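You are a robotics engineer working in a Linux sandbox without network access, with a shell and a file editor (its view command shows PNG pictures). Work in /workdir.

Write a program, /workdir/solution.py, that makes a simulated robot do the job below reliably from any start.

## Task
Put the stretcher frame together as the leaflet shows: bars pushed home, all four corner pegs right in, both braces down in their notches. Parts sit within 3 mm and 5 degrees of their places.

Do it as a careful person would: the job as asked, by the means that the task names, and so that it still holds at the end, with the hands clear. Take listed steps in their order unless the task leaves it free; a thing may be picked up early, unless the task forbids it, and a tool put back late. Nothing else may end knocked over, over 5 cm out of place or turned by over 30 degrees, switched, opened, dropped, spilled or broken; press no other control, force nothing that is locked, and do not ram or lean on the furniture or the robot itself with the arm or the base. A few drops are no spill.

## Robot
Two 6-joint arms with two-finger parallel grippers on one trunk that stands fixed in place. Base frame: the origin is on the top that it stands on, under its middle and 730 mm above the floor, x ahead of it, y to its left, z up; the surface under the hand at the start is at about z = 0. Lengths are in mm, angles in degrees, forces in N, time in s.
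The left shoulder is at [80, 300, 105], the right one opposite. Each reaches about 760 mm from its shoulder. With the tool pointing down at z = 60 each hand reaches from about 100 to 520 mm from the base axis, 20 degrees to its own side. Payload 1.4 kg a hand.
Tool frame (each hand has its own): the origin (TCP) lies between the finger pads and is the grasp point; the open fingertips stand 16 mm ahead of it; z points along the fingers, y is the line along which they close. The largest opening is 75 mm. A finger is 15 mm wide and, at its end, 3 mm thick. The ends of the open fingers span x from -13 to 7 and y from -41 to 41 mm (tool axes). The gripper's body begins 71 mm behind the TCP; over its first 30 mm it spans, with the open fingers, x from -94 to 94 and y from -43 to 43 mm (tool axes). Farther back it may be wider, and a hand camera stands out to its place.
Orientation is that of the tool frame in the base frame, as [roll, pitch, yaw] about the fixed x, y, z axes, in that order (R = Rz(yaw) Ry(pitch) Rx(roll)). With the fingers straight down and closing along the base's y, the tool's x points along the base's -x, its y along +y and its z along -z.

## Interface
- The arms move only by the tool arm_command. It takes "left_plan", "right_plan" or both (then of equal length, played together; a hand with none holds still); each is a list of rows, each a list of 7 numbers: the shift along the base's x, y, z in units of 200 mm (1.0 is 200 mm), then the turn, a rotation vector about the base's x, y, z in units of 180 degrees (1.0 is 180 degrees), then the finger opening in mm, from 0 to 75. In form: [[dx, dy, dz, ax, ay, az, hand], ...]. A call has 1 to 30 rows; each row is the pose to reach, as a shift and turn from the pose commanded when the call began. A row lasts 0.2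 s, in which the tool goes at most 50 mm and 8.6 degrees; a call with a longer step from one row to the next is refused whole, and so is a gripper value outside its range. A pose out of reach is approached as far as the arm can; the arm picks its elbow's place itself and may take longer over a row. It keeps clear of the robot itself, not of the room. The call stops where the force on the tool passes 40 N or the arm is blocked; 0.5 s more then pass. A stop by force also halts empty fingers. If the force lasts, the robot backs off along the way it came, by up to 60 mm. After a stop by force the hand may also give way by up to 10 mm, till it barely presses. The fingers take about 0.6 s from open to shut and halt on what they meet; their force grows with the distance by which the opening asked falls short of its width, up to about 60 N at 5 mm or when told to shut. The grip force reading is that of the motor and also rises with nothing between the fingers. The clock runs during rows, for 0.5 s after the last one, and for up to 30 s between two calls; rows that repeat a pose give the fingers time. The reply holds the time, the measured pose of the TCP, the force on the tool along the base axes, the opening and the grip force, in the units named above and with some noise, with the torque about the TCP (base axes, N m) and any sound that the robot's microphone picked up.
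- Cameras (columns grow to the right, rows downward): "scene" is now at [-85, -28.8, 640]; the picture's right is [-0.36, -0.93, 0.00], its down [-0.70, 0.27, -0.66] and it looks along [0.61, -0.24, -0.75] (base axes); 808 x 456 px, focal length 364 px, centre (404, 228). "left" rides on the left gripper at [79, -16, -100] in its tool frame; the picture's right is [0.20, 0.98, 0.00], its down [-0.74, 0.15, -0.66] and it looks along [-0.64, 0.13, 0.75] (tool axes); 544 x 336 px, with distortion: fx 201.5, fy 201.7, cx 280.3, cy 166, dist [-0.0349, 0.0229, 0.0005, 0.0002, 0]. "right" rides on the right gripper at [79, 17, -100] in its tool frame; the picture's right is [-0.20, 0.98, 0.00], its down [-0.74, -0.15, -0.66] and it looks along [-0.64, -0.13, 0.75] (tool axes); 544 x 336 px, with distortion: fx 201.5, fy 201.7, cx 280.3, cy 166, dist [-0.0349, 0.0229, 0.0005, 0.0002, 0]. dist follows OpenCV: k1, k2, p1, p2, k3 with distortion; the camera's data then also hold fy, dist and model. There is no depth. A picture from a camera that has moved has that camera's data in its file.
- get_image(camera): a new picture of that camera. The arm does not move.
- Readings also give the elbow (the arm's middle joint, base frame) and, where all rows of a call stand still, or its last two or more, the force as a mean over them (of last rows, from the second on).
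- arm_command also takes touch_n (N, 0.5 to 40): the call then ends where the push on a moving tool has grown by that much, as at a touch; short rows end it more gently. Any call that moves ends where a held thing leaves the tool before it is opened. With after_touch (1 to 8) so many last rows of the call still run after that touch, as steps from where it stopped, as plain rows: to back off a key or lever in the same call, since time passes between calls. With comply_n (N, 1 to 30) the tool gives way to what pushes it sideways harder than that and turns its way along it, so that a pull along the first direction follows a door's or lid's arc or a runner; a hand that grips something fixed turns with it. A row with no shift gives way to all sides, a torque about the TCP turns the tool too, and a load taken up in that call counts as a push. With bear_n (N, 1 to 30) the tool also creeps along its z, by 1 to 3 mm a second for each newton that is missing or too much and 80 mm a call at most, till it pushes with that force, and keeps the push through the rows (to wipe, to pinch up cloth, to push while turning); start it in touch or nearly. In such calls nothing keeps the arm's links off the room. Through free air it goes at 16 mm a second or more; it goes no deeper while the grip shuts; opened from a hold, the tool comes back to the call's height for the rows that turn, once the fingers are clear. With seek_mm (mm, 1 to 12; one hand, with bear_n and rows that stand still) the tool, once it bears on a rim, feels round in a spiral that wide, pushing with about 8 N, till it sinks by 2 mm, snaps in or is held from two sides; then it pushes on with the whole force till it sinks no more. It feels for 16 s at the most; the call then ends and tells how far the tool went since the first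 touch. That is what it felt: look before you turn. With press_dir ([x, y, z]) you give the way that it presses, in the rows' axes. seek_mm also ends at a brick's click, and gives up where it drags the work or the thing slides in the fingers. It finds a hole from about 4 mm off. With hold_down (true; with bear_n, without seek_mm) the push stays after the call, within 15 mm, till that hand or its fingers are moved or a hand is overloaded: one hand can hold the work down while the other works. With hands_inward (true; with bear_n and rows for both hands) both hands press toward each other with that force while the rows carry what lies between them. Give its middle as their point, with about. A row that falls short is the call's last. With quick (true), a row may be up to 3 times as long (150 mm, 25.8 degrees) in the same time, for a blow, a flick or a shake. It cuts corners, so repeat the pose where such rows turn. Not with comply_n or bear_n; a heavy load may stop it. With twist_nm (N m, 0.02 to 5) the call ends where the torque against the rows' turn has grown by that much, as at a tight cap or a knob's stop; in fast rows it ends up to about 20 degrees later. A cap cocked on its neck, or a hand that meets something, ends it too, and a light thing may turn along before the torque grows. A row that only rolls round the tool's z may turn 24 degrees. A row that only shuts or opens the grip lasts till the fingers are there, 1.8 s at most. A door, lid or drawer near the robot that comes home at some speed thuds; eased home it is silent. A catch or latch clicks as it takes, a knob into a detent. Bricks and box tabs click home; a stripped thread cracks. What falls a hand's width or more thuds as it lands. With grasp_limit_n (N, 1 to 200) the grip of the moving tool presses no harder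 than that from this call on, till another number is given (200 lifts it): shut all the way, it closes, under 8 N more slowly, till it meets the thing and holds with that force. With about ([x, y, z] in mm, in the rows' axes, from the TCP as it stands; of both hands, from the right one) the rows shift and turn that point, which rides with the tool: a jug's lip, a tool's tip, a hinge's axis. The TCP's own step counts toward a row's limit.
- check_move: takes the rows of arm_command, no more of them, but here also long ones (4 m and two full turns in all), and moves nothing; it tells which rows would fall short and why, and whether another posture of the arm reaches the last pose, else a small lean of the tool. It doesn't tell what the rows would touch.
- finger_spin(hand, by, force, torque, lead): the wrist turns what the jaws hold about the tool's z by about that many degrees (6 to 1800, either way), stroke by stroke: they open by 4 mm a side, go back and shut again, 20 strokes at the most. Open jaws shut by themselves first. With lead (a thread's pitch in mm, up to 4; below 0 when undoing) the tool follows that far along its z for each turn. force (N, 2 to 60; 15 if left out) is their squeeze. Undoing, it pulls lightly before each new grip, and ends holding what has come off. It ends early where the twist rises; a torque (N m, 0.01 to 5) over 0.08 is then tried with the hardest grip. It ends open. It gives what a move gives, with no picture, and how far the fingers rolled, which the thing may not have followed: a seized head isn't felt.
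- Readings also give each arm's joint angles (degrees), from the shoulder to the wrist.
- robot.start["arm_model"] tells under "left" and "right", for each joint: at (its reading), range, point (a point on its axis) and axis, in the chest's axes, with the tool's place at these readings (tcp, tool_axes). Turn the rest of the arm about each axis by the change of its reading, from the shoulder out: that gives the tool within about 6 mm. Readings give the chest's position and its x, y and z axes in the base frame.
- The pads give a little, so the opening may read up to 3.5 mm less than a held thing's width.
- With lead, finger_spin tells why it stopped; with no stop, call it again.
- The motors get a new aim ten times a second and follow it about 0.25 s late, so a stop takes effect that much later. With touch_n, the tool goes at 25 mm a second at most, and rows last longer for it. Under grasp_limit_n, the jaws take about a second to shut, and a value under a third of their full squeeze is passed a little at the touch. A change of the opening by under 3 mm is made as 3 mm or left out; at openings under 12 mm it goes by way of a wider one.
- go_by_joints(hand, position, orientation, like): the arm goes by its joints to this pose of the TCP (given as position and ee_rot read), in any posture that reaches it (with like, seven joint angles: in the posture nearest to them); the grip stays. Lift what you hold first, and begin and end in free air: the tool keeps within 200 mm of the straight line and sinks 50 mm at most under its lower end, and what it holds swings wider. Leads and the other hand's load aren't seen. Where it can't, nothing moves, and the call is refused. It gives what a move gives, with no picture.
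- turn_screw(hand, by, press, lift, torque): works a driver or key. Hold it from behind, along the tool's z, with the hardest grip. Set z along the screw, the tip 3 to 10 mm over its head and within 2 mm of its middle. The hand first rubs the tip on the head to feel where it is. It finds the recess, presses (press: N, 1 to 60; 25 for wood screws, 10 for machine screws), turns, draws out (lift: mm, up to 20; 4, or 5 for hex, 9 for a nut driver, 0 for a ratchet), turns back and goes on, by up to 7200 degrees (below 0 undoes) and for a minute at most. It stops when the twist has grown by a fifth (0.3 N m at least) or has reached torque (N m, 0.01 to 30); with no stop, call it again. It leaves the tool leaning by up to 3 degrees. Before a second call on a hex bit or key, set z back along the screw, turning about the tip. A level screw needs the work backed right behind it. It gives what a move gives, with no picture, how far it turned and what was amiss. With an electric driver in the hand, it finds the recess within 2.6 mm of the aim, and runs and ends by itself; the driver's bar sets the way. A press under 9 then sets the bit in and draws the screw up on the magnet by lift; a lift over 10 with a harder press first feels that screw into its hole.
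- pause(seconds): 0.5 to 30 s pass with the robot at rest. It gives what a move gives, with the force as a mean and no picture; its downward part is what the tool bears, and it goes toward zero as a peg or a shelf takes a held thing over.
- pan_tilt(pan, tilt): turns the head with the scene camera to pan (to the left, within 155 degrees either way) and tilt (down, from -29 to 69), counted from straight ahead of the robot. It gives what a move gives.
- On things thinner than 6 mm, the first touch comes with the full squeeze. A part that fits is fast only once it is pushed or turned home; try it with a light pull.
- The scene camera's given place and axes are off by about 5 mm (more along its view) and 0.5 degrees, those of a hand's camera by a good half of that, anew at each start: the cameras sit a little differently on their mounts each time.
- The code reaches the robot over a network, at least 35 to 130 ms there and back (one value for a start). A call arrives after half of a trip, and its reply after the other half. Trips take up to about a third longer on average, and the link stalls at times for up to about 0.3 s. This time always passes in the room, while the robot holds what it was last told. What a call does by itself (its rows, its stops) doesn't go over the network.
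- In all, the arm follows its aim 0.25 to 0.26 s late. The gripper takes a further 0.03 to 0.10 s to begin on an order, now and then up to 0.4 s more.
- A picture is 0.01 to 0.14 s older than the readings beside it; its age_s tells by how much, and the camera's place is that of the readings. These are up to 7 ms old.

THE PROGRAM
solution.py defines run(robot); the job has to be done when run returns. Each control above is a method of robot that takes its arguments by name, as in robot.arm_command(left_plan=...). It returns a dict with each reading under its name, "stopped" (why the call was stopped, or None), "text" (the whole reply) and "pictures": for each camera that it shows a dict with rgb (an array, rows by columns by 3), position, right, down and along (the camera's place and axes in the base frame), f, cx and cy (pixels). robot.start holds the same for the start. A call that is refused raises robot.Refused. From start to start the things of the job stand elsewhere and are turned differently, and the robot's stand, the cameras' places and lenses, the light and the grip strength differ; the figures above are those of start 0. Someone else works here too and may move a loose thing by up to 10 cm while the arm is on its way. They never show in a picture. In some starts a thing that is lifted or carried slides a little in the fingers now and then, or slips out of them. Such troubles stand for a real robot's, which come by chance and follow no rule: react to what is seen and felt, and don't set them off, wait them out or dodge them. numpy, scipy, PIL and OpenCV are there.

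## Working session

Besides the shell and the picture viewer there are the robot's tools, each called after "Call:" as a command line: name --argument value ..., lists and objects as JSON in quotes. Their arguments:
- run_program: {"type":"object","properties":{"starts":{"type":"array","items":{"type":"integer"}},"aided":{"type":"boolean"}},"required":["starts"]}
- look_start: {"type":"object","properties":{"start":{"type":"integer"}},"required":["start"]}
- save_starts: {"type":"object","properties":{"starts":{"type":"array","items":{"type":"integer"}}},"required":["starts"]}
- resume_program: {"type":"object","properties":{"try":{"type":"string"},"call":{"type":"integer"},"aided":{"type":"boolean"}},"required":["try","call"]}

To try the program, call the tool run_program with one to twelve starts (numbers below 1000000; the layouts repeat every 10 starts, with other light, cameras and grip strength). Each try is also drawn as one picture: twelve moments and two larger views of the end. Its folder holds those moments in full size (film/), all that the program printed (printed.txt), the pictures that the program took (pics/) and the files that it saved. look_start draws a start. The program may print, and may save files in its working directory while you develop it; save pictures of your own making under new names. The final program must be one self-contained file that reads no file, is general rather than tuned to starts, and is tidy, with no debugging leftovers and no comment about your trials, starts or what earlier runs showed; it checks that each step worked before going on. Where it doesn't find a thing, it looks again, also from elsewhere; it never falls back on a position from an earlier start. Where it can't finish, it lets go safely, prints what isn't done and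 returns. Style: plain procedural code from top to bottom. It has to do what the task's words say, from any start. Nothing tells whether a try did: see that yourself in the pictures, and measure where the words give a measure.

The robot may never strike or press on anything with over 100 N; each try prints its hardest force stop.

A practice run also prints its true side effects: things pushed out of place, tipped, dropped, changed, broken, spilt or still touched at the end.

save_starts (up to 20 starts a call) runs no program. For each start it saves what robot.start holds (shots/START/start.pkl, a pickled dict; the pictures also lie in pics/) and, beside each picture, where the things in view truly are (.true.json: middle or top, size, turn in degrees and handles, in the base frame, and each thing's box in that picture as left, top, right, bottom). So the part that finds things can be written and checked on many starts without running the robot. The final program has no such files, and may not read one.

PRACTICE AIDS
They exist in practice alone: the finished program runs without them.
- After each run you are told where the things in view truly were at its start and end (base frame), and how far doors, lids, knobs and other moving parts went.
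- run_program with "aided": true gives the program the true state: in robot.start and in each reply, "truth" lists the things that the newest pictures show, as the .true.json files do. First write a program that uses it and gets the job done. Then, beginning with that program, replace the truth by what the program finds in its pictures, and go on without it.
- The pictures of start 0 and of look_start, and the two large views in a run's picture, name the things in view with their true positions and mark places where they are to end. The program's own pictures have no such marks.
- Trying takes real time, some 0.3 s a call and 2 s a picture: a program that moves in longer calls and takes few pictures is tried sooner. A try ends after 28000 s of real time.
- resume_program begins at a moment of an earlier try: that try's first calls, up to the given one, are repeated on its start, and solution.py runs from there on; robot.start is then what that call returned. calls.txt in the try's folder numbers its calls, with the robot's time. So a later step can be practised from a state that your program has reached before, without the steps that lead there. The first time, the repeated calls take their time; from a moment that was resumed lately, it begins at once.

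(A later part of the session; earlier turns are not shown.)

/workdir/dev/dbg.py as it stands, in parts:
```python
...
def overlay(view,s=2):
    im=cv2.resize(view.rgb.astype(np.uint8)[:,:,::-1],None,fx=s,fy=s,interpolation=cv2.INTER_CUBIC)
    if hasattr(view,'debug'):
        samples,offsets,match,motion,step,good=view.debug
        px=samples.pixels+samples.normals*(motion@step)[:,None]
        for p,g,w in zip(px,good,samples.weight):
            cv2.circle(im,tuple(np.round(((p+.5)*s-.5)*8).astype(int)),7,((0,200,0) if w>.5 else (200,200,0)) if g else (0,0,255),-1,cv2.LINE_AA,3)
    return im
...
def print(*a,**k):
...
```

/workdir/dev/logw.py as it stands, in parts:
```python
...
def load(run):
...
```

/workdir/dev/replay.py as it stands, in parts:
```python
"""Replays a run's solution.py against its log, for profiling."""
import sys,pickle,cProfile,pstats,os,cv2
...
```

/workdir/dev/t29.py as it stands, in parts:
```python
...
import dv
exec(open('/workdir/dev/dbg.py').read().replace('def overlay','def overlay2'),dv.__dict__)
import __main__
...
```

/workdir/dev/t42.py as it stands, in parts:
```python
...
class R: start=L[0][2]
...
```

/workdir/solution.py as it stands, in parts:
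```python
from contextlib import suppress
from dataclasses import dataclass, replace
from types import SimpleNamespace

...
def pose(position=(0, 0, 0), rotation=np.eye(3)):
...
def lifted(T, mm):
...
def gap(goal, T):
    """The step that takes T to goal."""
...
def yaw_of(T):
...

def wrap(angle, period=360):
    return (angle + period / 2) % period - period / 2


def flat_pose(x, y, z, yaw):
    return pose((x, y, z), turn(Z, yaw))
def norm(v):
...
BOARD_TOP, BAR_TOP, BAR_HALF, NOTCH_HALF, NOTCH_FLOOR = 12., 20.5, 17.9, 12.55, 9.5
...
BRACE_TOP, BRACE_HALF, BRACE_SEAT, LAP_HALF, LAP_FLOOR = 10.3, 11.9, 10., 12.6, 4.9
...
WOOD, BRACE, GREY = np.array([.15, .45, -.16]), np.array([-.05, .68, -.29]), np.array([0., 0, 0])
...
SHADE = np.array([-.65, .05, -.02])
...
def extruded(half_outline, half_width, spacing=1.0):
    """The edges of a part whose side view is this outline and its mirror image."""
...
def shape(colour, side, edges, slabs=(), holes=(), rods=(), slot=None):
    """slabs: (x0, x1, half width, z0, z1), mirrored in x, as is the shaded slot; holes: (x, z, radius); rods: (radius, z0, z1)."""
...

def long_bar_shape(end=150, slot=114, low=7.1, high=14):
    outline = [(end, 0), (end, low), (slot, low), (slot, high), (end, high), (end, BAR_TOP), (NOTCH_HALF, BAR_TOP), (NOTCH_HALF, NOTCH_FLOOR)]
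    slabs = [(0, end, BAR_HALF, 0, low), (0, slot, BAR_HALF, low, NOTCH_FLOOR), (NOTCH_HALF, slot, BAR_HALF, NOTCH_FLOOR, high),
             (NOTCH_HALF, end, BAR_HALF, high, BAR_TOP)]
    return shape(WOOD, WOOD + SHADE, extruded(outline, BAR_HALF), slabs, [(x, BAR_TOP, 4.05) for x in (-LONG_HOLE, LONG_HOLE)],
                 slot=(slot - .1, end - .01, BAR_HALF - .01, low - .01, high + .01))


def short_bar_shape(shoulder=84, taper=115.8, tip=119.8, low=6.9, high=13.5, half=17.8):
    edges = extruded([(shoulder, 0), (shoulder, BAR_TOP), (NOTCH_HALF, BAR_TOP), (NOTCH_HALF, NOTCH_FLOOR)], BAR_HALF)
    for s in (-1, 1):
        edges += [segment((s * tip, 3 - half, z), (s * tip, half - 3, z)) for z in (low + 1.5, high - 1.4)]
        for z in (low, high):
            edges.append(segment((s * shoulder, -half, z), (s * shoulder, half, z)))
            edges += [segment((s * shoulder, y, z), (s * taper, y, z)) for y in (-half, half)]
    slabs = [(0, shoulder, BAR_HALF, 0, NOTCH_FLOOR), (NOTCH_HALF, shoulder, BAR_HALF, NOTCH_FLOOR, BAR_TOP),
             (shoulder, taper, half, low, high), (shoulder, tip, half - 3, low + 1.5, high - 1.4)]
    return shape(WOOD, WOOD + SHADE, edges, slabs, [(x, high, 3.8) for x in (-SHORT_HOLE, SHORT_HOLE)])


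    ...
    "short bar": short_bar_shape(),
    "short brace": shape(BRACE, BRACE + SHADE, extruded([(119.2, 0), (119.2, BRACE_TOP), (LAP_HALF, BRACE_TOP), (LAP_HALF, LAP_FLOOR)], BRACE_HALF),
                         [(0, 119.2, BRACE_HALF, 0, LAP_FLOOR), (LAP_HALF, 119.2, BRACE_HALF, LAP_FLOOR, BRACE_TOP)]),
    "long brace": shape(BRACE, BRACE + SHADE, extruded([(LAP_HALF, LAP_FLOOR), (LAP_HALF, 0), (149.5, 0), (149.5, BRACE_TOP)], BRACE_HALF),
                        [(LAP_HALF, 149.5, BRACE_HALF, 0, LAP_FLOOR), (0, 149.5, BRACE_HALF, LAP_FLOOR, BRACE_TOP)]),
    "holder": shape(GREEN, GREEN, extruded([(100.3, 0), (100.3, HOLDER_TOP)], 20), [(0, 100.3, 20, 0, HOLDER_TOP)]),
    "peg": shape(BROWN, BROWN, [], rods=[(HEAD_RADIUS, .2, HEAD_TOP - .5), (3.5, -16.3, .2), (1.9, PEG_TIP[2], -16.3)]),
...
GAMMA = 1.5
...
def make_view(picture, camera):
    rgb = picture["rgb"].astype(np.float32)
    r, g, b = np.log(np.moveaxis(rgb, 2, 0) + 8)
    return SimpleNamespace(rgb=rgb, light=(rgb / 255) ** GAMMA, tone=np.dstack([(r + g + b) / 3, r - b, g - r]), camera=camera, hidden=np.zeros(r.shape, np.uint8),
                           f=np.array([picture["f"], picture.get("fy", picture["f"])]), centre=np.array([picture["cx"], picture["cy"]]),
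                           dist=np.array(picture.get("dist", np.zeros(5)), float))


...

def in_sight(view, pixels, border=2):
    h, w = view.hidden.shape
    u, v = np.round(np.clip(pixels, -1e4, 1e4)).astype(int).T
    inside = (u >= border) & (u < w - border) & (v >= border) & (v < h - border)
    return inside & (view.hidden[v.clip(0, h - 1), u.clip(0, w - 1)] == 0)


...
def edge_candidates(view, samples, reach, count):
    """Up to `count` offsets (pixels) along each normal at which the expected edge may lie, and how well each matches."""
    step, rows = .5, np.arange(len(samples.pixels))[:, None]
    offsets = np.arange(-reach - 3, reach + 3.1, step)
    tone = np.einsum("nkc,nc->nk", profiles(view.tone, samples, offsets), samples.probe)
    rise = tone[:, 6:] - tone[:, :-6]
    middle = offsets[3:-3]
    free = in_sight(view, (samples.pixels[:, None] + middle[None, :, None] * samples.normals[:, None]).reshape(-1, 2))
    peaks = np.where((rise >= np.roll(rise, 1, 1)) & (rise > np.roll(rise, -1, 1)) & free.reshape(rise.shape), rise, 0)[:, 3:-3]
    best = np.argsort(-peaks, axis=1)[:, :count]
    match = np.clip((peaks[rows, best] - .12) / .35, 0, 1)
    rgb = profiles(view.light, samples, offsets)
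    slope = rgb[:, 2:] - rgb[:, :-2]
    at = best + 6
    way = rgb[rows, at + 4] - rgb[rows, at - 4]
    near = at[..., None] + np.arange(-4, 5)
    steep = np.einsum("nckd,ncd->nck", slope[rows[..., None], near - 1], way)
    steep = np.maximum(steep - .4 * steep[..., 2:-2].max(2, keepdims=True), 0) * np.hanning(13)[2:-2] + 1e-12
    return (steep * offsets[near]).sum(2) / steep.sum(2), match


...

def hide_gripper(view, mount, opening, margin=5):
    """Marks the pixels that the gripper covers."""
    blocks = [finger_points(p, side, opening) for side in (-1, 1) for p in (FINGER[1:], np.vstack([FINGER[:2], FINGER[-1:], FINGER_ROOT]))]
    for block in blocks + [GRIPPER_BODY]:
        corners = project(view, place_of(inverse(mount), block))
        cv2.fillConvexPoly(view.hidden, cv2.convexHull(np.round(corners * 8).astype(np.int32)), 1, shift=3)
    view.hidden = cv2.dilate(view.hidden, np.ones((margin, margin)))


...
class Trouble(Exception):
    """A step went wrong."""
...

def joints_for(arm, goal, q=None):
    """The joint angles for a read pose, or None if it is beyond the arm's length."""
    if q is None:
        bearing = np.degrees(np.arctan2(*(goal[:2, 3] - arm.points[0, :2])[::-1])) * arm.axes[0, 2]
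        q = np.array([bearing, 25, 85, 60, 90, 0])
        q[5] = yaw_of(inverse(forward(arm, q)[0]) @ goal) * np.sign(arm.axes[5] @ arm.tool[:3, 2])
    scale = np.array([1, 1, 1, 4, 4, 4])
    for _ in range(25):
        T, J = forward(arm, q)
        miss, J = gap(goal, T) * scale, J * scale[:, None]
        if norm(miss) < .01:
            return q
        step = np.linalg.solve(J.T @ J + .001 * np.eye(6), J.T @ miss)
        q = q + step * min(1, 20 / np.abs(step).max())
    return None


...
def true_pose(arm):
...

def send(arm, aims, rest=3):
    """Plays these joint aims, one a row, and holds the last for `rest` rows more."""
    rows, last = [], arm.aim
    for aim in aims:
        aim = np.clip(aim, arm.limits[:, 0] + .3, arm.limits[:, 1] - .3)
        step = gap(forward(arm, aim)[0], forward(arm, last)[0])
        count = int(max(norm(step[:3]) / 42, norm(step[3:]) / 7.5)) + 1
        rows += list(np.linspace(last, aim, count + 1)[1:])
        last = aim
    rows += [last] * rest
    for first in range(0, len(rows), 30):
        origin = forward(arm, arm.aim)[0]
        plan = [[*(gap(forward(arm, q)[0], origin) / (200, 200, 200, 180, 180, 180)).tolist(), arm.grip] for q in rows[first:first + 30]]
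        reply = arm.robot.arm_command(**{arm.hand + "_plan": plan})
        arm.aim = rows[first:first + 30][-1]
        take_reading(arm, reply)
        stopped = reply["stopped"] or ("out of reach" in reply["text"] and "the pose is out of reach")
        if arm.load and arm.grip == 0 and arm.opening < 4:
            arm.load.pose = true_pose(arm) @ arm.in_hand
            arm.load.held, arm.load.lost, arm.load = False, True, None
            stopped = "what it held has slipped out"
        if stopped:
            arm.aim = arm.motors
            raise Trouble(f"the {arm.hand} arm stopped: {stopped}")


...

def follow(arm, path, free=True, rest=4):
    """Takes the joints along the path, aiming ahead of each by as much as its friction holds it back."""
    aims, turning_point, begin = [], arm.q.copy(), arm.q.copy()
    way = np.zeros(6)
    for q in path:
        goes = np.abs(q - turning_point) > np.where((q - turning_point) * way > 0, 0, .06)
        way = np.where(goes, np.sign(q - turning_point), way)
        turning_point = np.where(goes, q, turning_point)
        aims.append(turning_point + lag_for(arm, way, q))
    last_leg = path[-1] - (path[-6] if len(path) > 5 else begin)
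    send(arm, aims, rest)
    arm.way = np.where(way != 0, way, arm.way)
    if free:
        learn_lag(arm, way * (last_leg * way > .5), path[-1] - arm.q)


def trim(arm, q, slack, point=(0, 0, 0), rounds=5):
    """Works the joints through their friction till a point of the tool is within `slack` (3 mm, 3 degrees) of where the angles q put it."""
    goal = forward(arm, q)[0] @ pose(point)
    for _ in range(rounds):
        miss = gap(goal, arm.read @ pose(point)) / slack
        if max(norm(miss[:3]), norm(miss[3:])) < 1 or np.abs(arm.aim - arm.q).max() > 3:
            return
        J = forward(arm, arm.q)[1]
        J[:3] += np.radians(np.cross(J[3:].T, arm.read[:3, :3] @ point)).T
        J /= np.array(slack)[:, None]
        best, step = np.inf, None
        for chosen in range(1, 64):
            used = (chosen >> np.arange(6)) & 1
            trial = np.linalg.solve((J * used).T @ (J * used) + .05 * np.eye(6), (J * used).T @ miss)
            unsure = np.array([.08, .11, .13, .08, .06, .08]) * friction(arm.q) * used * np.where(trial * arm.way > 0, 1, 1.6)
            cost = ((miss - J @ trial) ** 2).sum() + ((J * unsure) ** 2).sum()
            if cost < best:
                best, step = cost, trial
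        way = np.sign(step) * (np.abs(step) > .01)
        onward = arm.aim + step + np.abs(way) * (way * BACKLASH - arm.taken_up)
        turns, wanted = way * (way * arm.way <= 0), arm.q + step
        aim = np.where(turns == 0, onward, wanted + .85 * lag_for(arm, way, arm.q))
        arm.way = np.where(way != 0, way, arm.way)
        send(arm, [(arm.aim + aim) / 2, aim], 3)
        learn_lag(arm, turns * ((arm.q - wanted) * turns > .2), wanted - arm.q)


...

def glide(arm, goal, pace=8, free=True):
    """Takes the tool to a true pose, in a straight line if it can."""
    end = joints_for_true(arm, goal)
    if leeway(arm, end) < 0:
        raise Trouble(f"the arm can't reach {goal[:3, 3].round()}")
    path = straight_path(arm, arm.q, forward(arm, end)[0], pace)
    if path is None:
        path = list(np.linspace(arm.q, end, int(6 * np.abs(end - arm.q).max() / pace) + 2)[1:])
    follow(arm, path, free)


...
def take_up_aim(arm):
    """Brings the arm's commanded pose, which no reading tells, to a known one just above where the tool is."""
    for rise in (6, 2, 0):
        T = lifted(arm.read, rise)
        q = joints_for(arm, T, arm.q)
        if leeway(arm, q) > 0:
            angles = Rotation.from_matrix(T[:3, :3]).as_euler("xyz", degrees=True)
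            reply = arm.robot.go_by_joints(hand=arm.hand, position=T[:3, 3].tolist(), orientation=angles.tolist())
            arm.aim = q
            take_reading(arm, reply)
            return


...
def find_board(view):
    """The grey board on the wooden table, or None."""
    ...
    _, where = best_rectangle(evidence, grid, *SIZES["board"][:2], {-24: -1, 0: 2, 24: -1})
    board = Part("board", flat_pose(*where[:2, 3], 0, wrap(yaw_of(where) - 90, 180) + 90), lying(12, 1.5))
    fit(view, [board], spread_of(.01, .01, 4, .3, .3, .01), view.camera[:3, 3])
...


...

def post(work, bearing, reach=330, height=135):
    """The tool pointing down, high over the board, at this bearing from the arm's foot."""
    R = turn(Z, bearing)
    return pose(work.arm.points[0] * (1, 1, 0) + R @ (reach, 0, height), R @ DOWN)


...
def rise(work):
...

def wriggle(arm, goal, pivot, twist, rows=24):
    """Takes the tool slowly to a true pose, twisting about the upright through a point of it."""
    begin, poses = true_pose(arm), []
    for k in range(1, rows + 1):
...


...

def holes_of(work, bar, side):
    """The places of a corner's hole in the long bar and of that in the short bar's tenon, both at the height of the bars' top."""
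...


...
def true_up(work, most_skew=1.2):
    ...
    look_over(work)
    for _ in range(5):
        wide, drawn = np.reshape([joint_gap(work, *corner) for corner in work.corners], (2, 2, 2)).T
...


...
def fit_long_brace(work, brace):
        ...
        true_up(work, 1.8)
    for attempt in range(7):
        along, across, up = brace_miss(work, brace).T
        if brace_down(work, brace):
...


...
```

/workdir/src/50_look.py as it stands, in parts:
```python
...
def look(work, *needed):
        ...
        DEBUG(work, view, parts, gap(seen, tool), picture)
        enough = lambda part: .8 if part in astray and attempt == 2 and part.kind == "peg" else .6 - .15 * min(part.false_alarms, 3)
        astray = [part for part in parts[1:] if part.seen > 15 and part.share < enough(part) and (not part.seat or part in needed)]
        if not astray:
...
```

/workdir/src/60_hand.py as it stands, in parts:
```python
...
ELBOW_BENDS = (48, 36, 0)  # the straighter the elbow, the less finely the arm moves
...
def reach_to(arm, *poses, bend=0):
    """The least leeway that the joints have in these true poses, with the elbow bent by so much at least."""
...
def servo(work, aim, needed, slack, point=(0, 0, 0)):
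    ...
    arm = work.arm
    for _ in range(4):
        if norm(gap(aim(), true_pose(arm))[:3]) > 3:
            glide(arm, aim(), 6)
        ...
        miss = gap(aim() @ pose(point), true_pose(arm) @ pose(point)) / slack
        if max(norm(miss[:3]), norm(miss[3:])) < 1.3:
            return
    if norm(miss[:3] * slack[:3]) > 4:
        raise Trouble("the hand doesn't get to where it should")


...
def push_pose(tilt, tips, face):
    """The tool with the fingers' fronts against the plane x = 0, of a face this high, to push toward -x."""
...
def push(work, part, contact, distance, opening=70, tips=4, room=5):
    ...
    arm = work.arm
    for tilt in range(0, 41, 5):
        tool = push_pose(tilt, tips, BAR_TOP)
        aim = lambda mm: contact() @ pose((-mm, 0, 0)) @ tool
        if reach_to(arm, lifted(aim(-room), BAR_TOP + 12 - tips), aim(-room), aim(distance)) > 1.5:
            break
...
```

```bash
cd /workdir; python3 dev/t50.py 30 | grep -v "^04[0-6]\|^03[4-9]" | cut -c1-200 | head -120
```

```text
031_start45 79 3 a short bar isn't home S0 136/0.3 136/0.3 136/0.8
031_start45 81 4 a short bar isn't home S0 107/0.0 109/0.0 109/0.0 109/0.0
031_start45 184 4 a short bar isn't home S1 122/0.2 122/0.2 123/0.5 -
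031_start45 186 3 a short bar isn't home S1 134/0.3 134/0.3 170/1.0
031_start45 677 3 the long brace isn't d h 122/0.3 118/0.4 114/0.9
031_start61 405 3 the short brace isn't  sb 78/0.5 78/0.5 79/1.0
031_start61 433 3 the long brace isn't d h 114/0.6 116/0.5 119/0.9
031_start62 137 4 the second long bar is B 118/0.0 118/0.0 117/0.0 117/0.0
031_start66 495 3 the short brace isn't  sb 48/0.5 48/0.5 47/1.0
031_start69 16 4 a short bar isn't home S0 156/0.0 155/0.0 154/0.0 154/0.0
031_start70 401 3 a corner peg isn't in  h 36/0.5 36/0.5 33/1.0
033_start74 73 3 a short bar isn't home A 74/0.6 72/0.6 52/0.6
033_start74 75 4 a short bar isn't home A 100/0.6 100/0.6 102/0.6 -
033_start78 586 4 a corner peg isn't in  p0 21/0.0 22/0.0 30/0.1 30/0.1
033_start78 587 4 a corner peg isn't in  p0 32/0.2 32/0.2 16/0.1 16/0.1
033_start78 588 4 a corner peg isn't in  p0 30/0.1 30/0.1 30/0.1 30/0.1
033_start78 599 4 a corner peg isn't in  p0 22/0.3 22/0.3 22/0.2 22/0.2
033_start78 600 4 a corner peg isn't in  p0 19/0.1 19/0.1 20/0.1 20/0.1
033_start78 602 4 a corner peg isn't in  p0 26/0.2 27/0.1 26/0.2 26/0.2
033_start78 603 4 a corner peg isn't in  p0 24/0.0 24/0.0 23/0.1 23/0.1
033_start78 605 4 a corner peg isn't in  p0 22/0.1 22/0.1 27/0.4 27/0.4
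033_start78 606 4 a corner peg isn't in  p0 20/0.0 20/0.0 27/0.4 27/0.4
033_start78 608 4 a corner peg isn't in  p0 23/0.2 23/0.2 23/0.2 23/0.2
033_start78 609 4 a corner peg isn't in  p0 21/0.0 22/0.0 19/0.1 19/0.1
033_start78 611 4 a corner peg isn't in  p0 24/0.2 24/0.2 24/0.2 24/0.2
033_start78 612 4 a corner peg isn't in  p0 22/0.0 22/0.1 20/0.1 20/0.1
033_start78 627 4 a corner peg isn't in  p0 23/0.2 23/0.2 24/0.2 24/0.2
033_start78 628 4 a corner peg isn't in  p0 20/0.0 20/0.0 22/0.1 22/0.1
033_start78 630 4 a corner peg isn't in  p0 23/0.2 23/0.2 23/0.2 23/0.2
033_start78 631 4 a corner peg isn't in  p0 21/0.0 21/0.0 19/0.0 19/0.0
033_start78 633 4 a corner peg isn't in  p0 27/0.2 27/0.2 26/0.2 26/0.2
033_start78 634 4 a corner peg isn't in  p0 24/0.0 24/0.0 22/0.1 22/0.1
033_start78 636 4 a corner peg isn't in  p0 23/0.1 22/0.1 26/0.4 26/0.4
033_start78 637 4 a corner peg isn't in  p0 20/0.0 20/0.0 26/0.4 26/0.4
033_start78 639 4 a corner peg isn't in  p0 20/0.3 20/0.2 20/0.2 20/0.2
033_start78 640 4 a corner peg isn't in  p0 20/0.1 20/0.1 21/0.1 21/0.1
033_start78 655 4 a corner peg isn't in  p0 21/0.3 21/0.3 22/0.2 22/0.2
033_start78 656 4 a corner peg isn't in  p0 19/0.1 19/0.1 19/0.1 19/0.1
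033_start78 658 4 a corner peg isn't in  p0 26/0.2 26/0.2 26/0.2 26/0.2
033_start78 659 4 a corner peg isn't in  p0 23/0.0 23/0.0 23/0.2 23/0.2
033_start78 661 4 a corner peg isn't in  p0 22/0.2 22/0.2 27/0.5 27/0.5
033_start78 662 4 a corner peg isn't in  p0 22/0.0 21/0.0 27/0.5 27/0.5
033_start78 664 4 a corner peg isn't in  p0 21/0.2 21/0.2 21/0.2 21/0.2
033_start78 665 4 a corner peg isn't in  p0 20/0.1 20/0.1 19/0.1 19/0.1
033_start78 667 4 a corner peg isn't in  p0 23/0.2 22/0.2 22/0.2 22/0.2
033_start78 668 4 a corner peg isn't in  p0 23/0.1 23/0.1 19/0.1 19/0.1
033_start78 683 4 a corner peg isn't in  p0 22/0.2 22/0.2 22/0.3 22/0.3
033_start78 684 4 a corner peg isn't in  p0 22/0.1 22/0.1 21/0.3 21/0.3
033_start78 686 4 a corner peg isn't in  p0 23/0.2 23/0.2 23/0.2 23/0.2
033_start78 687 4 a corner peg isn't in  p0 21/0.0 21/0.0 16/0.1 16/0.1
033_start78 689 4 a corner peg isn't in  p0 27/0.1 29/0.1 27/0.1 27/0.1
033_start78 690 4 a corner peg isn't in  p0 23/0.0 23/0.0 24/0.2 24/0.2
033_start78 692 4 a corner peg isn't in  p0 23/0.1 23/0.2 27/0.3 27/0.3
033_start78 693 4 a corner peg isn't in  p0 18/0.0 18/0.0 17/0.0 17/0.0
033_start78 695 4 a corner peg isn't in  p0 24/0.2 25/0.2 22/0.2 22/0.2
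033_start78 696 4 a corner peg isn't in  p0 21/0.1 21/0.1 21/0.1 21/0.1
033_start78 711 4 a corner peg isn't in  p0 19/0.3 19/0.3 22/0.2 22/0.2
033_start78 712 4 a corner peg isn't in  p0 20/0.1 20/0.1 20/0.1 20/0.1
033_start78 714 4 a corner peg isn't in  p0 27/0.1 28/0.1 26/0.2 26/0.2
033_start78 715 4 a corner peg isn't in  p0 25/0.0 25/0.0 22/0.2 22/0.2
033_start78 717 4 a corner peg isn't in  p0 23/0.1 22/0.1 27/0.4 27/0.4
033_start78 718 4 a corner peg isn't in  p0 23/0.0 20/0.0 27/0.4 27/0.4
033_start78 720 4 a corner peg isn't in  p0 23/0.2 23/0.2 23/0.2 23/0.2
033_start78 721 4 a corner peg isn't in  p0 21/0.0 21/0.0 17/0.1 17/0.1
033_start78 723 4 a corner peg isn't in  p0 22/0.2 22/0.2 22/0.2 22/0.2
033_start78 724 4 a corner peg isn't in  p0 22/0.1 22/0.1 19/0.1 19/0.1
033_start78 739 4 a corner peg isn't in  p0 22/0.2 22/0.2 23/0.3 23/0.3
033_start78 740 4 a corner peg isn't in  p0 23/0.1 23/0.1 19/0.0 19/0.0
033_start78 742 4 a corner peg isn't in  p0 23/0.2 23/0.2 25/0.2 25/0.2
033_start78 743 4 a corner peg isn't in  p0 22/0.0 22/0.0 20/0.0 20/0.0
033_start78 745 4 a corner peg isn't in  p0 26/0.2 28/0.2 26/0.2 26/0.2
033_start78 746 4 a corner peg isn't in  p0 25/0.0 25/0.0 23/0.1 23/0.1
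033_start78 748 4 a corner peg isn't in  p0 22/0.2 22/0.2 27/0.4 27/0.4
033_start78 749 4 a corner peg isn't in  p0 21/0.0 21/0.0 27/0.4 27/0.4
033_start78 751 4 a corner peg isn't in  p0 20/0.3 20/0.3 22/0.2 22/0.2
033_start78 752 4 a corner peg isn't in  p0 19/0.1 19/0.1 19/0.1 19/0.1
033_start78 767 4 a corner peg isn't in  p0 19/0.3 19/0.3 21/0.2 21/0.2
033_start78 768 4 a corner peg isn't in  p0 19/0.1 19/0.1 19/0.1 19/0.1
033_start78 770 4 a corner peg isn't in  p0 27/0.2 27/0.2 27/0.2 27/0.2
033_start78 771 4 a corner peg isn't in  p0 23/0.0 23/0.0 24/0.1 24/0.1
033_start78 773 4 a corner peg isn't in  p0 22/0.1 23/0.2 26/0.3 26/0.3
033_start78 774 4 a corner peg isn't in  p0 20/0.0 20/0.0 26/0.4 26/0.4
033_start78 776 4 a corner peg isn't in  p0 23/0.3 23/0.3 23/0.2 23/0.2
033_start78 777 4 a corner peg isn't in  p0 21/0.0 21/0.0 19/0.1 19/0.1
033_start78 779 4 a corner peg isn't in  p0 22/0.2 22/0.3 22/0.3 22/0.3
033_start78 780 4 a corner peg isn't in  p0 22/0.1 22/0.1 19/0.1 19/0.1
033_start78 795 4 a corner peg isn't in  p0 23/0.2 23/0.2 21/0.1 21/0.1
033_start78 796 4 a corner peg isn't in  p0 23/0.1 22/0.1 22/0.2 22/0.2
033_start78 798 4 a corner peg isn't in  p0 23/0.2 23/0.3 23/0.2 23/0.2
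033_start78 799 4 a corner peg isn't in  p0 22/0.0 22/0.0 17/0.0 17/0.0
033_start78 801 4 a corner peg isn't in  p0 25/0.2 25/0.2 26/0.2 26/0.2
033_start78 802 4 a corner peg isn't in  p0 23/0.0 23/0.0 22/0.1 22/0.1
033_start78 804 4 a corner peg isn't in  p0 22/0.2 22/0.2 27/0.4 27/0.4
033_start78 805 4 a corner peg isn't in  p0 21/0.0 21/0.0 28/0.4 28/0.4
033_start78 807 4 a corner peg isn't in  p0 22/0.3 22/0.3 21/0.3 21/0.3
033_start78 808 4 a corner peg isn't in  p0 20/0.1 20/0.1 19/0.1 19/0.1
033_start78 823 4 a corner peg isn't in  p0 19/0.2 19/0.3 22/0.2 22/0.2
033_start78 824 4 a corner peg isn't in  p0 19/0.1 19/0.1 19/0.1 19/0.1
033_start78 826 4 a corner peg isn't in  p0 26/0.2 27/0.2 27/0.3 27/0.3
033_start78 827 4 a corner peg isn't in  p0 24/0.0 23/0.0 22/0.1 22/0.1
033_start78 829 4 a corner peg isn't in  p0 22/0.2 22/0.2 27/0.4 27/0.4
033_start78 830 4 a corner peg isn't in  p0 21/0.0 20/0.0 28/0.5 28/0.5
033_start78 832 4 a corner peg isn't in  p0 24/0.2 24/0.2 24/0.2 24/0.2
033_start78 833 4 a corner peg isn't in  p0 22/0.0 22/0.0 20/0.0 20/0.0
033_start78 835 4 a corner peg isn't in  p0 22/0.2 22/0.2 22/0.2 22/0.2
033_start78 836 4 a corner peg isn't in  p0 22/0.1 22/0.1 20/0.2 20/0.2
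033_start78 851 4 a corner peg isn't in  p0 23/0.2 23/0.1 23/0.2 23/0.2
033_start78 852 4 a corner peg isn't in  p0 21/0.0 20/0.0 22/0.2 22/0.2
033_start78 854 4 a corner peg isn't in  p0 24/0.2 24/0.2 25/0.2 25/0.2
033_start78 855 4 a corner peg isn't in  p0 23/0.0 23/0.0 21/0.1 21/0.1
033_start78 857 4 a corner peg isn't in  p0 26/0.2 28/0.2 26/0.2 26/0.2
033_start78 858 4 a corner peg isn't in  p0 25/0.0 24/0.0 22/0.2 22/0.2
033_start78 860 4 a corner peg isn't in  p0 24/0.2 24/0.2 24/0.3 24/0.3
033_start78 861 4 a corner peg isn't in  p0 22/0.0 22/0.0 27/0.4 27/0.4
033_start78 863 4 a corner peg isn't in  p0 21/0.3 21/0.3 21/0.2 21/0.2
033_start78 864 4 a corner peg isn't in  p0 19/0.1 19/0.1 21/0.1 21/0.1
033_start78 879 4 a corner peg isn't in  p0 19/0.3 19/0.3 19/0.2 19/0.2
033_start78 880 4 a corner peg isn't in  p0 19/0.1 19/0.1 19/0.1 19/0.1
033_start78 882 4 a corner peg isn't in  p0 26/0.2 26/0.2 26/0.3 26/0.3
033_start78 883 4 a corner peg isn't in  p0 23/0.0 24/0.0 22/0.1 22/0.1
```

```bash
cd /workdir; cat dev/t42.py; cat > dev/t51.py <<'EOF'
import re,sys,glob,pickle,numpy as np
from scipy.spatial.transform import Rotation
for d in sorted(glob.glob('runs/047*')):
    L=[];f=open(d+'/log.pkl','rb')
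    while True:
        try: L.append(pickle.load(f))
        except EOFError: break
    ns=[int(m[1]) for l in open(d+'/looks.txt') for m in [re.match(r'\[(\d+)\] second \[\s*(\S+)\s+(\S+)',l)] if m and 30<float(m[3])<60]
    for n in ns:
        end=[int(m[1]) for l in open(d+'/looks.txt') for m in [re.match(r'\[(\d+)\] (frame|Trouble)',l)] if m and int(m[1])>n][0]
        k=min((k for k in range(n,end) if 'right_position' in L[k][2]),key=lambda k:L[k][2]['right_position'][2])
        r=L[k][2]; R=Rotation.from_euler('xyz',r['right_ee_rot'],degrees=True).as_matrix()
        print(d,n,end-n,r['right_position'],'tilt',round(np.degrees(np.arccos(-R[2,2]))),'elbow',max(L[j][2]['right_joint angles'][3] for j in [k]),min(L[j][2]['right_joint angles'][3] for j in range(n,end) if 'right_position' in L[j][2]))
EOF
python3 dev/t51.py
```

```text
import sys,time; sys.path.insert(0,'/workdir/dev')
from dv import *
run=sys.argv[1]; a,b=map(int,sys.argv[2:4])
L=load(run)
class R: start=L[0][2]
arm=new_arm(R,'right'); T=None
for i,(n,kw,r) in enumerate(L):
    if n=='go_by_joints':
        T=pose(kw['position'],Rotation.from_euler('xyz',kw['orientation'],degrees=True).as_matrix())
    elif n=='arm_command' and T is not None:
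        T=nudged(T,np.array(kw['right_plan'][-1][:6])*(200,200,200,180,180,180))
    else:
        if a<=i<=b: print(i,n)
        continue
    if a<=i<=b:
        m=joints_for(arm,read_pose(r,'right'),np.array(r['right_joint angles'])[JOINTS]); q=joints_for(arm,T,m)
        print(i,len(kw.get('right_plan',[])),r['right_position'],r['right_ee_rot'],m,q-m,r['right_ft_force'])
runs/047_start82 217 15 [530.2, -311.3, 33.5] tilt 7 elbow 44.2 31.6
runs/047_start83 190 38 [524.4, -306.4, 31.3] tilt 9 elbow 55.4 42.9
runs/047_start84 259 15 [479.4, -306.9, 31.5] tilt 6 elbow 70.7 34.6
runs/047_start86 255 16 [480.0, -289.5, 34.6] tilt 8 elbow 75.2 44.2
runs/047_start87 209 17 [519.5, -300.7, 30.6] tilt 3 elbow 42.6 32.5
runs/047_start89 214 35 [521.9, -303.1, 28.5] tilt 6 elbow 50.6 29.8
runs/047_start90 202 22 [480.0, -305.7, 32.0] tilt 4 elbow 68.8 32.1
runs/047_start91 332 16 [525.2, -324.0, 31.3] tilt 7 elbow 49.7 34.5
runs/047_start92 235 25 [529.1, -309.1, 41.1] tilt 5 elbow 36.9 31.7
runs/047_start92 270 44 [530.7, -308.3, 29.3] tilt 6 elbow 43.3 30.4
runs/047_start93 300 39 [524.2, -306.8, 30.6] tilt 8 elbow 54.6 42.5
runs/047_start95 242 24 [550.2, -291.3, 31.6] tilt 12 elbow 47.6 35.0
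runs/047_start98 233 38 [547.7, -294.8, 31.8] tilt 11 elbow 47.4 36.1
```

```bash
cd /workdir; python3 - <<'EOF'
import re
def sub(f,a,b):
    s=open(f).read(); assert s.count(a)==1,(f,a); open(f,'w').write(s.replace(a,b))
sub('src/50_look.py','''        enough = lambda part: .8 if part in astray and attempt == 2 and part.kind == "peg" else .6 - .15 * min(part.false_alarms, 3)
''','''        doubtful = [part for part in astray if attempt == 2 and (part.kind == "peg" or not part.held and part not in needed)]
        enough = lambda part: .8 if part in doubtful else .6 - .15 * min(part.false_alarms, 3)
''')
sub('src/60_hand.py','''    for _ in range(4):
        if norm(gap(aim(), true_pose(arm))[:3]) > 3:''','''    for attempt in range(7):
        if norm(gap(aim(), true_pose(arm))[:3]) > 3:''')
sub('src/60_hand.py','''        if max(norm(miss[:3]), norm(miss[3:])) < 1.3:
            return
    if norm(miss[:3] * slack[:3]) > 4:
        raise Trouble("the hand doesn't get to where it should")
''','''        if max(norm(miss[:3]), norm(miss[3:])) < 1.3 or attempt > 2 and norm(miss[:3] * slack[:3]) < 3:
            return
    raise Trouble("the hand doesn't get to where it should")
''')
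sub('src/60_hand.py','''    for tilt in range(0, 41, 5):
        tool = push_pose(tilt, tips, BAR_TOP)
        aim = lambda mm: contact() @ pose((-mm, 0, 0)) @ tool
        if reach_to(arm, lifted(aim(-room), BAR_TOP + 12 - tips), aim(-room), aim(distance)) > 1.5:''','''    for _, tilt, bend in sorted((tilt + 7 * rank, tilt, bend) for tilt in range(0, 41, 5) for rank, bend in enumerate(ELBOW_BENDS)):
        tool = push_pose(tilt, tips, BAR_TOP)
        aim = lambda mm: contact() @ pose((-mm, 0, 0)) @ tool
        if reach_to(arm, lifted(aim(-room), BAR_TOP + 12 - tips), aim(-room), aim(distance), bend=bend) > 1.5:''')
EOF
cat > dev/lint.py <<'EOF'
import ast,sys,re,collections
src=open('solution.py').read(); t=ast.parse(src)
words=collections.Counter(re.findall(r'\w+',re.sub(r'#.*','',src)))
for n in t.body:
    names=[]
    if isinstance(n,(ast.FunctionDef,ast.ClassDef)): names=[n.name]
    elif isinstance(n,ast.Assign): names=[x.id for tg in n.targets for x in ast.walk(tg) if isinstance(x,ast.Name)]
    elif isinstance(n,(ast.Import,ast.ImportFrom)): names=[a.asname or a.name for a in n.names]
    loads=collections.Counter(x.id for x in ast.walk(t) if isinstance(x,ast.Name) and isinstance(x.ctx,ast.Load))
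    for k in names:
        if not loads[k]: print('unused global',k)
funcs={n.name:n for n in t.body if isinstance(n,ast.FunctionDef)}
for f in funcs.values():
    loads={x.id for x in ast.walk(f) if isinstance(x,ast.Name) and isinstance(x.ctx,ast.Load)}
    stores={x.id for x in ast.walk(f) if isinstance(x,ast.Name) and isinstance(x.ctx,ast.Store)}|{a.arg for a in f.args.args}
    for k in stores-loads-{'_'}: print('unused local',f.name,k)
    for k in stores&set(funcs): print('shadows',f.name,k)
    calls=[c for c in ast.walk(t) if isinstance(c,ast.Call) and isinstance(c.func,ast.Name) and c.func.id==f.name]
    args=[a.arg for a in f.args.args]; nd=len(f.args.defaults)
    for i,a in list(enumerate(args))[len(args)-nd:] if nd else []:
        given=[len(c.args)>i or any(k.arg==a for k in c.keywords) or any(isinstance(x,ast.Starred) for x in c.args) for c in calls]
        if not any(given): print('never given',f.name,a)
        if all(given): print('default unused',f.name,a)
    for a,d in zip(f.args.kwonlyargs,f.args.kw_defaults):
        if not any(k.arg==a.arg for c in calls for k in c.keywords): print('never given',f.name,a.arg)
attrs=collections.Counter(x.attr for x in ast.walk(t) if isinstance(x,ast.Attribute) and isinstance(x.ctx,ast.Load))
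for c in ast.walk(t):
    if isinstance(c,ast.Call) and getattr(c.func,'id','')=='SimpleNamespace':
        for k in c.keywords:
            if not attrs[k.arg]: print('unused field',k.arg)
print('longest',sorted(((len(l),i+1) for i,l in enumerate(src.split('\n'))),reverse=True)[:25])
for m in re.finditer(r'\n{4,}',src): print('blank lines at',src[:m.start()].count('\n')+1)
for m in re.finditer(r'[^\n]\n\n?# -----',src): print('few blanks at',src[:m.start()].count('\n')+1)
EOF
./mkfinal; python3 dev/lint.py
```

```text
1948 solution.py
unused global run
default unused wrap period
never given long_bar_shape end
never given long_bar_shape slot
never given long_bar_shape low
never given long_bar_shape high
never given short_bar_shape shoulder
never given short_bar_shape taper
never given short_bar_shape tip
never given short_bar_shape low
never given short_bar_shape high
never given short_bar_shape half
never given in_sight border
shadows edge_candidates rise
never given hide_gripper margin
default unused joints_for q
default unused send rest
default unused follow free
never given follow rest
default unused trim point
never given trim rounds
default unused glide pace
shadows take_up_aim rise
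never given post height
never given wriggle rows
unused local holes_of work
default unused true_up most_skew
unused field rgb
longest [(163, 168), (152, 720), (150, 1844), (148, 146), (147, 1346), (147, 1201), (147, 267), (146, 1408), (145, 466), (143, 1196), (143, 464), (142, 123), (141, 351), (141, 81), (140, 845), (140, 639), (140, 264), (139, 948), (139, 781), (139, 405), (139, 148), (138, 1648), (138, 715), (138, 363), (138, 194)]
blank lines at 70
few blanks at 152
few blanks at 389
```

```bash
cd /workdir; python3 - <<'EOF'
def sub(f,a,b,n=1):
    s=open(f).read(); assert s.count(a)==n,(f,a,s.count(a)); open(f,'w').write(s.replace(a,b))
g,m,v,fi,a,se,lo,h,j,r=['src/'+x+'.py' for x in '10_geom 20_models 30_vision 35_fingers 40_arm 45_search 50_look 60_hand 70_job 80_run'.split()]
sub(g,'''from contextlib import suppress
''','''"""Puts the stretcher frame together with one arm, in the leaflet's order: bars, corner pegs, braces.

The head's camera finds the board and the parts. After that, the parts' shapes are fitted to each picture of the hand's camera,
which tells both where they are and where the hand truly is. Every step is looked at afterwards, and done again if it didn't work.
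Poses are 4 x 4 matrices in the base frame; lengths are in mm and angles in degrees. A "spread" is a pose's covariance.
"""
from contextlib import suppress
''')
sub(g,'''def wrap(angle, period=360):
    return (angle + period / 2) % period - period / 2


''','')
sub(se,'wrap(yaw_of(where) - 90, 180) + 90','yaw_of(where) % 180')
s=open(g).read().rstrip('\n')+'\n'; open(g,'w').write(s)
sub(m,'''def long_bar_shape(end=150, slot=114, low=7.1, high=14):
''','''def long_bar_shape():
    end, slot, low, high = 150, 114, 7.1, 14
''')
sub(m,'''def short_bar_shape(shoulder=84, taper=115.8, tip=119.8, low=6.9, high=13.5, half=17.8):
''','''def short_bar_shape():
    shoulder, taper, tip, low, high, half = 84, 115.8, 119.8, 6.9, 13.5, 17.8
''')
sub(m,'''    "short brace": shape(BRACE, BRACE + SHADE, extruded([(119.2, 0), (119.2, BRACE_TOP), (LAP_HALF, BRACE_TOP), (LAP_HALF, LAP_FLOOR)], BRACE_HALF),
''','''    "short brace": shape(BRACE, BRACE + SHADE,
                         extruded([(119.2, 0), (119.2, BRACE_TOP), (LAP_HALF, BRACE_TOP), (LAP_HALF, LAP_FLOOR)], BRACE_HALF),
''')
sub(m,'''    "long brace": shape(BRACE, BRACE + SHADE, extruded([(LAP_HALF, LAP_FLOOR), (LAP_HALF, 0), (149.5, 0), (149.5, BRACE_TOP)], BRACE_HALF),
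''','''    "long brace": shape(BRACE, BRACE + SHADE,
                        extruded([(LAP_HALF, LAP_FLOOR), (LAP_HALF, 0), (149.5, 0), (149.5, BRACE_TOP)], BRACE_HALF),
''')
sub(v,'''def in_sight(view, pixels, border=2):''','''def in_sight(view, pixels):''')
sub(v,'(u >= border) & (u < w - border) & (v >= border) & (v < h - border)','(u >= 2) & (u < w - 2) & (v >= 2) & (v < h - 2)')
sub(v,'''    return SimpleNamespace(rgb=rgb, light=(rgb / 255) ** GAMMA, tone=np.dstack([(r + g + b) / 3, r - b, g - r]), camera=camera, hidden=np.zeros(r.shape, np.uint8),
                           f=np.array([picture["f"], picture.get("fy", picture["f"])]), centre=np.array([picture["cx"], picture["cy"]]),
                           dist=np.array(picture.get("dist", np.zeros(5)), float))''','''    return SimpleNamespace(light=(rgb / 255) ** GAMMA, tone=np.dstack([(r + g + b) / 3, r - b, g - r]), camera=camera,
                           hidden=np.zeros(r.shape, np.uint8), f=np.array([picture["f"], picture.get("fy", picture["f"])]),
                           centre=np.array([picture["cx"], picture["cy"]]), dist=np.array(picture.get("dist", np.zeros(5)), float))''')
sub(v,'''    rise = tone[:, 6:] - tone[:, :-6]''','''    jump = tone[:, 6:] - tone[:, :-6]''')
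sub(v,'(rise >= np.roll(rise, 1, 1)) & (rise > np.roll(rise, -1, 1)) & free.reshape(rise.shape), rise, 0)','(jump >= np.roll(jump, 1, 1)) & (jump > np.roll(jump, -1, 1)) & free.reshape(jump.shape), jump, 0)')
sub(fi,'def hide_gripper(view, mount, opening, margin=5):','def hide_gripper(view, mount, opening):')
sub(fi,'np.ones((margin, margin))','np.ones((5, 5))')
sub(a,'def joints_for(arm, goal, q=None):','def joints_for(arm, goal, q):')
sub(a,'"""The joint angles for a read pose, or None if it is beyond the arm\'s length."""','"""The joint angles for a read pose, near q if that is given; None if the pose is beyond the arm\'s length."""')
sub(a,'def send(arm, aims, rest=3):','def send(arm, aims, rest):')
sub(a,'def follow(arm, path, free=True, rest=4):','def follow(arm, path, free):')
sub(a,'    send(arm, aims, rest)\n','    send(arm, aims, 4)\n')
sub(a,'def trim(arm, q, slack, point=(0, 0, 0), rounds=5):','def trim(arm, q, slack, point):')
sub(a,'for _ in range(rounds):','for _ in range(5):')
sub(a,'def glide(arm, goal, pace=8, free=True):','def glide(arm, goal, pace, free=True):')
sub(a,'''    for rise in (6, 2, 0):
        T = lifted(arm.read, rise)''','''    for mm in (6, 2, 0):
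        T = lifted(arm.read, mm)''')
sub(lo,'def post(work, bearing, reach=330, height=135):','def post(work, bearing, reach=330):')
sub(lo,'(reach, 0, height)','(reach, 0, 135)')
sub(h,'''def wriggle(arm, goal, pivot, twist, rows=24):''','''def wriggle(arm, goal, pivot, twist):''')
sub(h,'begin, poses = true_pose(arm), []','begin, poses, rows = true_pose(arm), [], 24')
s=open(j).read().replace('holes_of(work, bar, side)','holes_of(bar, side)'); open(j,'w').write(s)
for f in (v,fi,a,se,lo,h,j,r,m):
    s=open(f).read(); open(f,'w').write('\n\n'+s.strip('\n')+'\n')
sub('dev/dbg.py','view.rgb.astype(np.uint8)','np.round(255*view.light**(1/GAMMA)).astype(np.uint8)')
EOF
./mkfinal; python3 dev/lint.py; awk 'length>132{print NR": "$0}' solution.py
```

```text
1955 solution.py
unused global run
default unused true_up most_skew
longest [(152, 727), (150, 1851), (147, 1353), (147, 1208), (147, 273), (146, 1415), (145, 473), (143, 1203), (143, 471), (142, 125), (141, 357), (141, 82), (140, 852), (140, 646), (140, 270), (139, 955), (139, 788), (139, 412), (138, 1655), (138, 722), (138, 369), (138, 200), (137, 1778), (137, 1693), (137, 1230)]
82: SIZES = {"board": (880, 350, BOARD_TOP), "long bar": (300, 36, BAR_TOP), "short bar": (240, 36, BAR_TOP), "long brace": (299, 24, BRACE_TOP),
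125:     outline = [(end, 0), (end, low), (slot, low), (slot, high), (end, high), (end, BAR_TOP), (NOTCH_HALF, BAR_TOP), (NOTCH_HALF, NOTCH_FLOOR)]
185:     return view.centre + view.f * np.c_[x * k + 2 * p1 * x * y + p2 * (r2 + 2 * x * x), y * k + 2 * p2 * x * y + p1 * (r2 + 2 * y * y)]
200:     """How far each ray goes (in ray lengths), and the colour that it should meet there: none behind the board, the first of the parts."""
270:     usable &= ~(wooden_top[3] & wooden_top[4] | (board[3:5] & wooden_top[5:]).any(0))  # a narrow gap's far side would be taken for the edge
273:     return SimpleNamespace(points=points[usable], owner=owner[usable], pixels=pixels[usable], normals=normals[usable], crosswise=crosswise[usable],
357:         results = [settle(motion, offsets, match, samples.weight if reach < 20 else 1, prior, -prior @ moved, s, widths, .7) for s in starts]
369:             part.seen, part.share = weight.sum(), min(weight @ good / max(weight.sum(), 1), (across @ good + 4) / (across.sum() + 4) + .2)
412:     blocks = [finger_points(p, side, opening) for side in (-1, 1) for p in (FINGER[1:], np.vstack([FINGER[:2], FINGER[-1:], FINGER_ROOT]))]
471:     arm = SimpleNamespace(robot=robot, hand=hand, zero=pick("at"), limits=pick("range"), points=pick("point") + chest, axes=unit(pick("axis")),
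473:                           lag=np.outer((1, -1), (.45, .95, .95, .8, .75, .8)), way=np.zeros(6), taken_up=np.zeros(6), sightings=[], learned=None,
599:         plan = [[*(gap(forward(arm, q)[0], origin) / (200, 200, 200, 180, 180, 180)).tolist(), arm.grip] for q in rows[first:first + 30]]
646:     """Works the joints through their friction till a point of the tool is within `slack` (3 mm, 3 degrees) of where the angles q put it."""
722:         chain = np.vstack([points[0] * (1, 1, 0), points[1:], place_of(tool, [(-30, 0, -85), (70, 0, -115), (-10, 0, -70), (0, 0, -15)])])
727:                 cv2.circle(view.hidden, project(view, centre[None])[0].astype(int).tolist(), int(56 * view.f[0] * norm(centre) / centre[2] ** 2), 1, -1)
768:     return lifted(level, heights.min() + height / 2) @ pose(rotation=turn(np.cross(slope, Z), np.degrees(1))) @ pose(-height / 2 * Z)
788:     return score * cell ** 2, flat_pose(*(grid[0, 0] + column * across + row * down), angle + np.degrees(np.arctan2(across[1], across[0])))
852:             stripes = sum(cv2.morphologyEx(cv2.dilate(dark, np.ones((3, 3))), cv2.MORPH_OPEN, np.ones(line)) for line in ((1, 19), (19, 1)))
890:             part.pose, part.spread, part.lost = part.seat[0].pose @ part.seat[1], spread_of(1, 1, .1, .3, .3, .01), part.seat[0].lost
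904:         return spread_about(tool, spread_of(2.5, .3, 2.5, .5, 8, .5) if part.kind == "peg" else spread_of(5, .3, 4, .5, 5, .5), part)
925:                 part.lost = not part.held and (part in needed or part.seen > 60 and part.share < .45 - .15 * min(part.false_alarms, 2))
955:     Later attempts turn the head, put the arm elsewhere and use the hand's camera too. Gives them with the parts whose places are known."""
1009:             guesses = [guess for where in [last] + [T for k, T in sightings if k == kind] for guess in ways_to_lie(kind, where, known)]
1017:                 part = min((part for part in lost() if part.kind == kind), key=lambda part: norm(part.pose[:3, 3] - found.pose[:3, 3]))
1036:     """The tool on a part, its camera toward the part's -x, leaning by `tilt`, with the fingertips `tips` over the part's underside."""
1118:     """Brings the hand down to the pose that `aim` gives, with a stop `over` mm above it; the needed parts are watched on the way."""
1203:     points = place_of(start @ grasp, np.vstack([finger_points(outline, side, width_of(part, grasp) + 2 * GRASP_ROOM + 4) for side in (-1, 1)]))
1208:     """A grasp on the part at `start`, the nearer to `best` along it the better, and the way round in which it can then go to the goal; or None."""
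1230:     touch = next((T for T in touches if reach_to(arm, lifted(part.pose @ T, 15), part.pose @ T, pose(stroke) @ part.pose @ T) > 2), None)
1353:     return any(bar in corner and pegged(work, *corner) for corner in work.corners) or at_home(work, bar, (12 if bar is work.second else 8, 4, 2.5))
1391:     return pair and not any(bar.held or bar.lost or bar.pose[2, 3] > BOARD_TOP + 3 for bar in (part, other)) and overlap(part, other)
1415:             if not any(overlap(replace(part, pose=spot), other, margin) for other in others) and plan_carry(work, part, part.pose, spot, -26, 30):
1455:     """Lays the bar before its slot and slides it home by its notch; its far end is left a little wide, to meet the second long bar."""
1611: ON_ITS_SIDE = pose((-HEAD_TOP / 2, 0, HEAD_RADIUS), turn(Y, 90))  # a peg that lies with its head on the origin and its tip toward -x
1655:             if reached and fingers_fit(work, peg, peg.pose, grasp) and max(reach_to(work.arm, bed @ grasp) for bed in peg_beds(work)) > 3:
1682:         push(work, peg, lambda: flat_pose(*place_of(peg.pose, -10 * Z), bearing_of(work.arm, peg.pose[:3, 3])) @ pose(3.5 * X), 20, 0)
1693: # The short one's strokes are lists of: mm along, mm toward the low side, height of the low edge, roll, and the rows that the step lasts.
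1698: LAP_LEAD = 7  # the long brace enters this far off its place lengthwise, so that its full depth pushes the short brace's lap into line
1778:     """Lays the long brace on the frame just beside its notches, so that one edge tips into them, and sweeps the rest in with one finger.
1851:     work.bars, work.braces, work.holder = [work.first, *work.sides, work.second], of_kind("short brace") + of_kind("long brace"), of_kind("holder")[0]
1871:     """The leaflet's steps that aren't done, in their order: what is amiss, the parts that the hand may hold for it, and the step."""
1937:                 sink(work, place_of(true_pose(arm) @ arm.in_hand, SHAPES[arm.load.kind].edges[:, :3])[:, 2].min() - BOARD_TOP - BAR_TOP)
```

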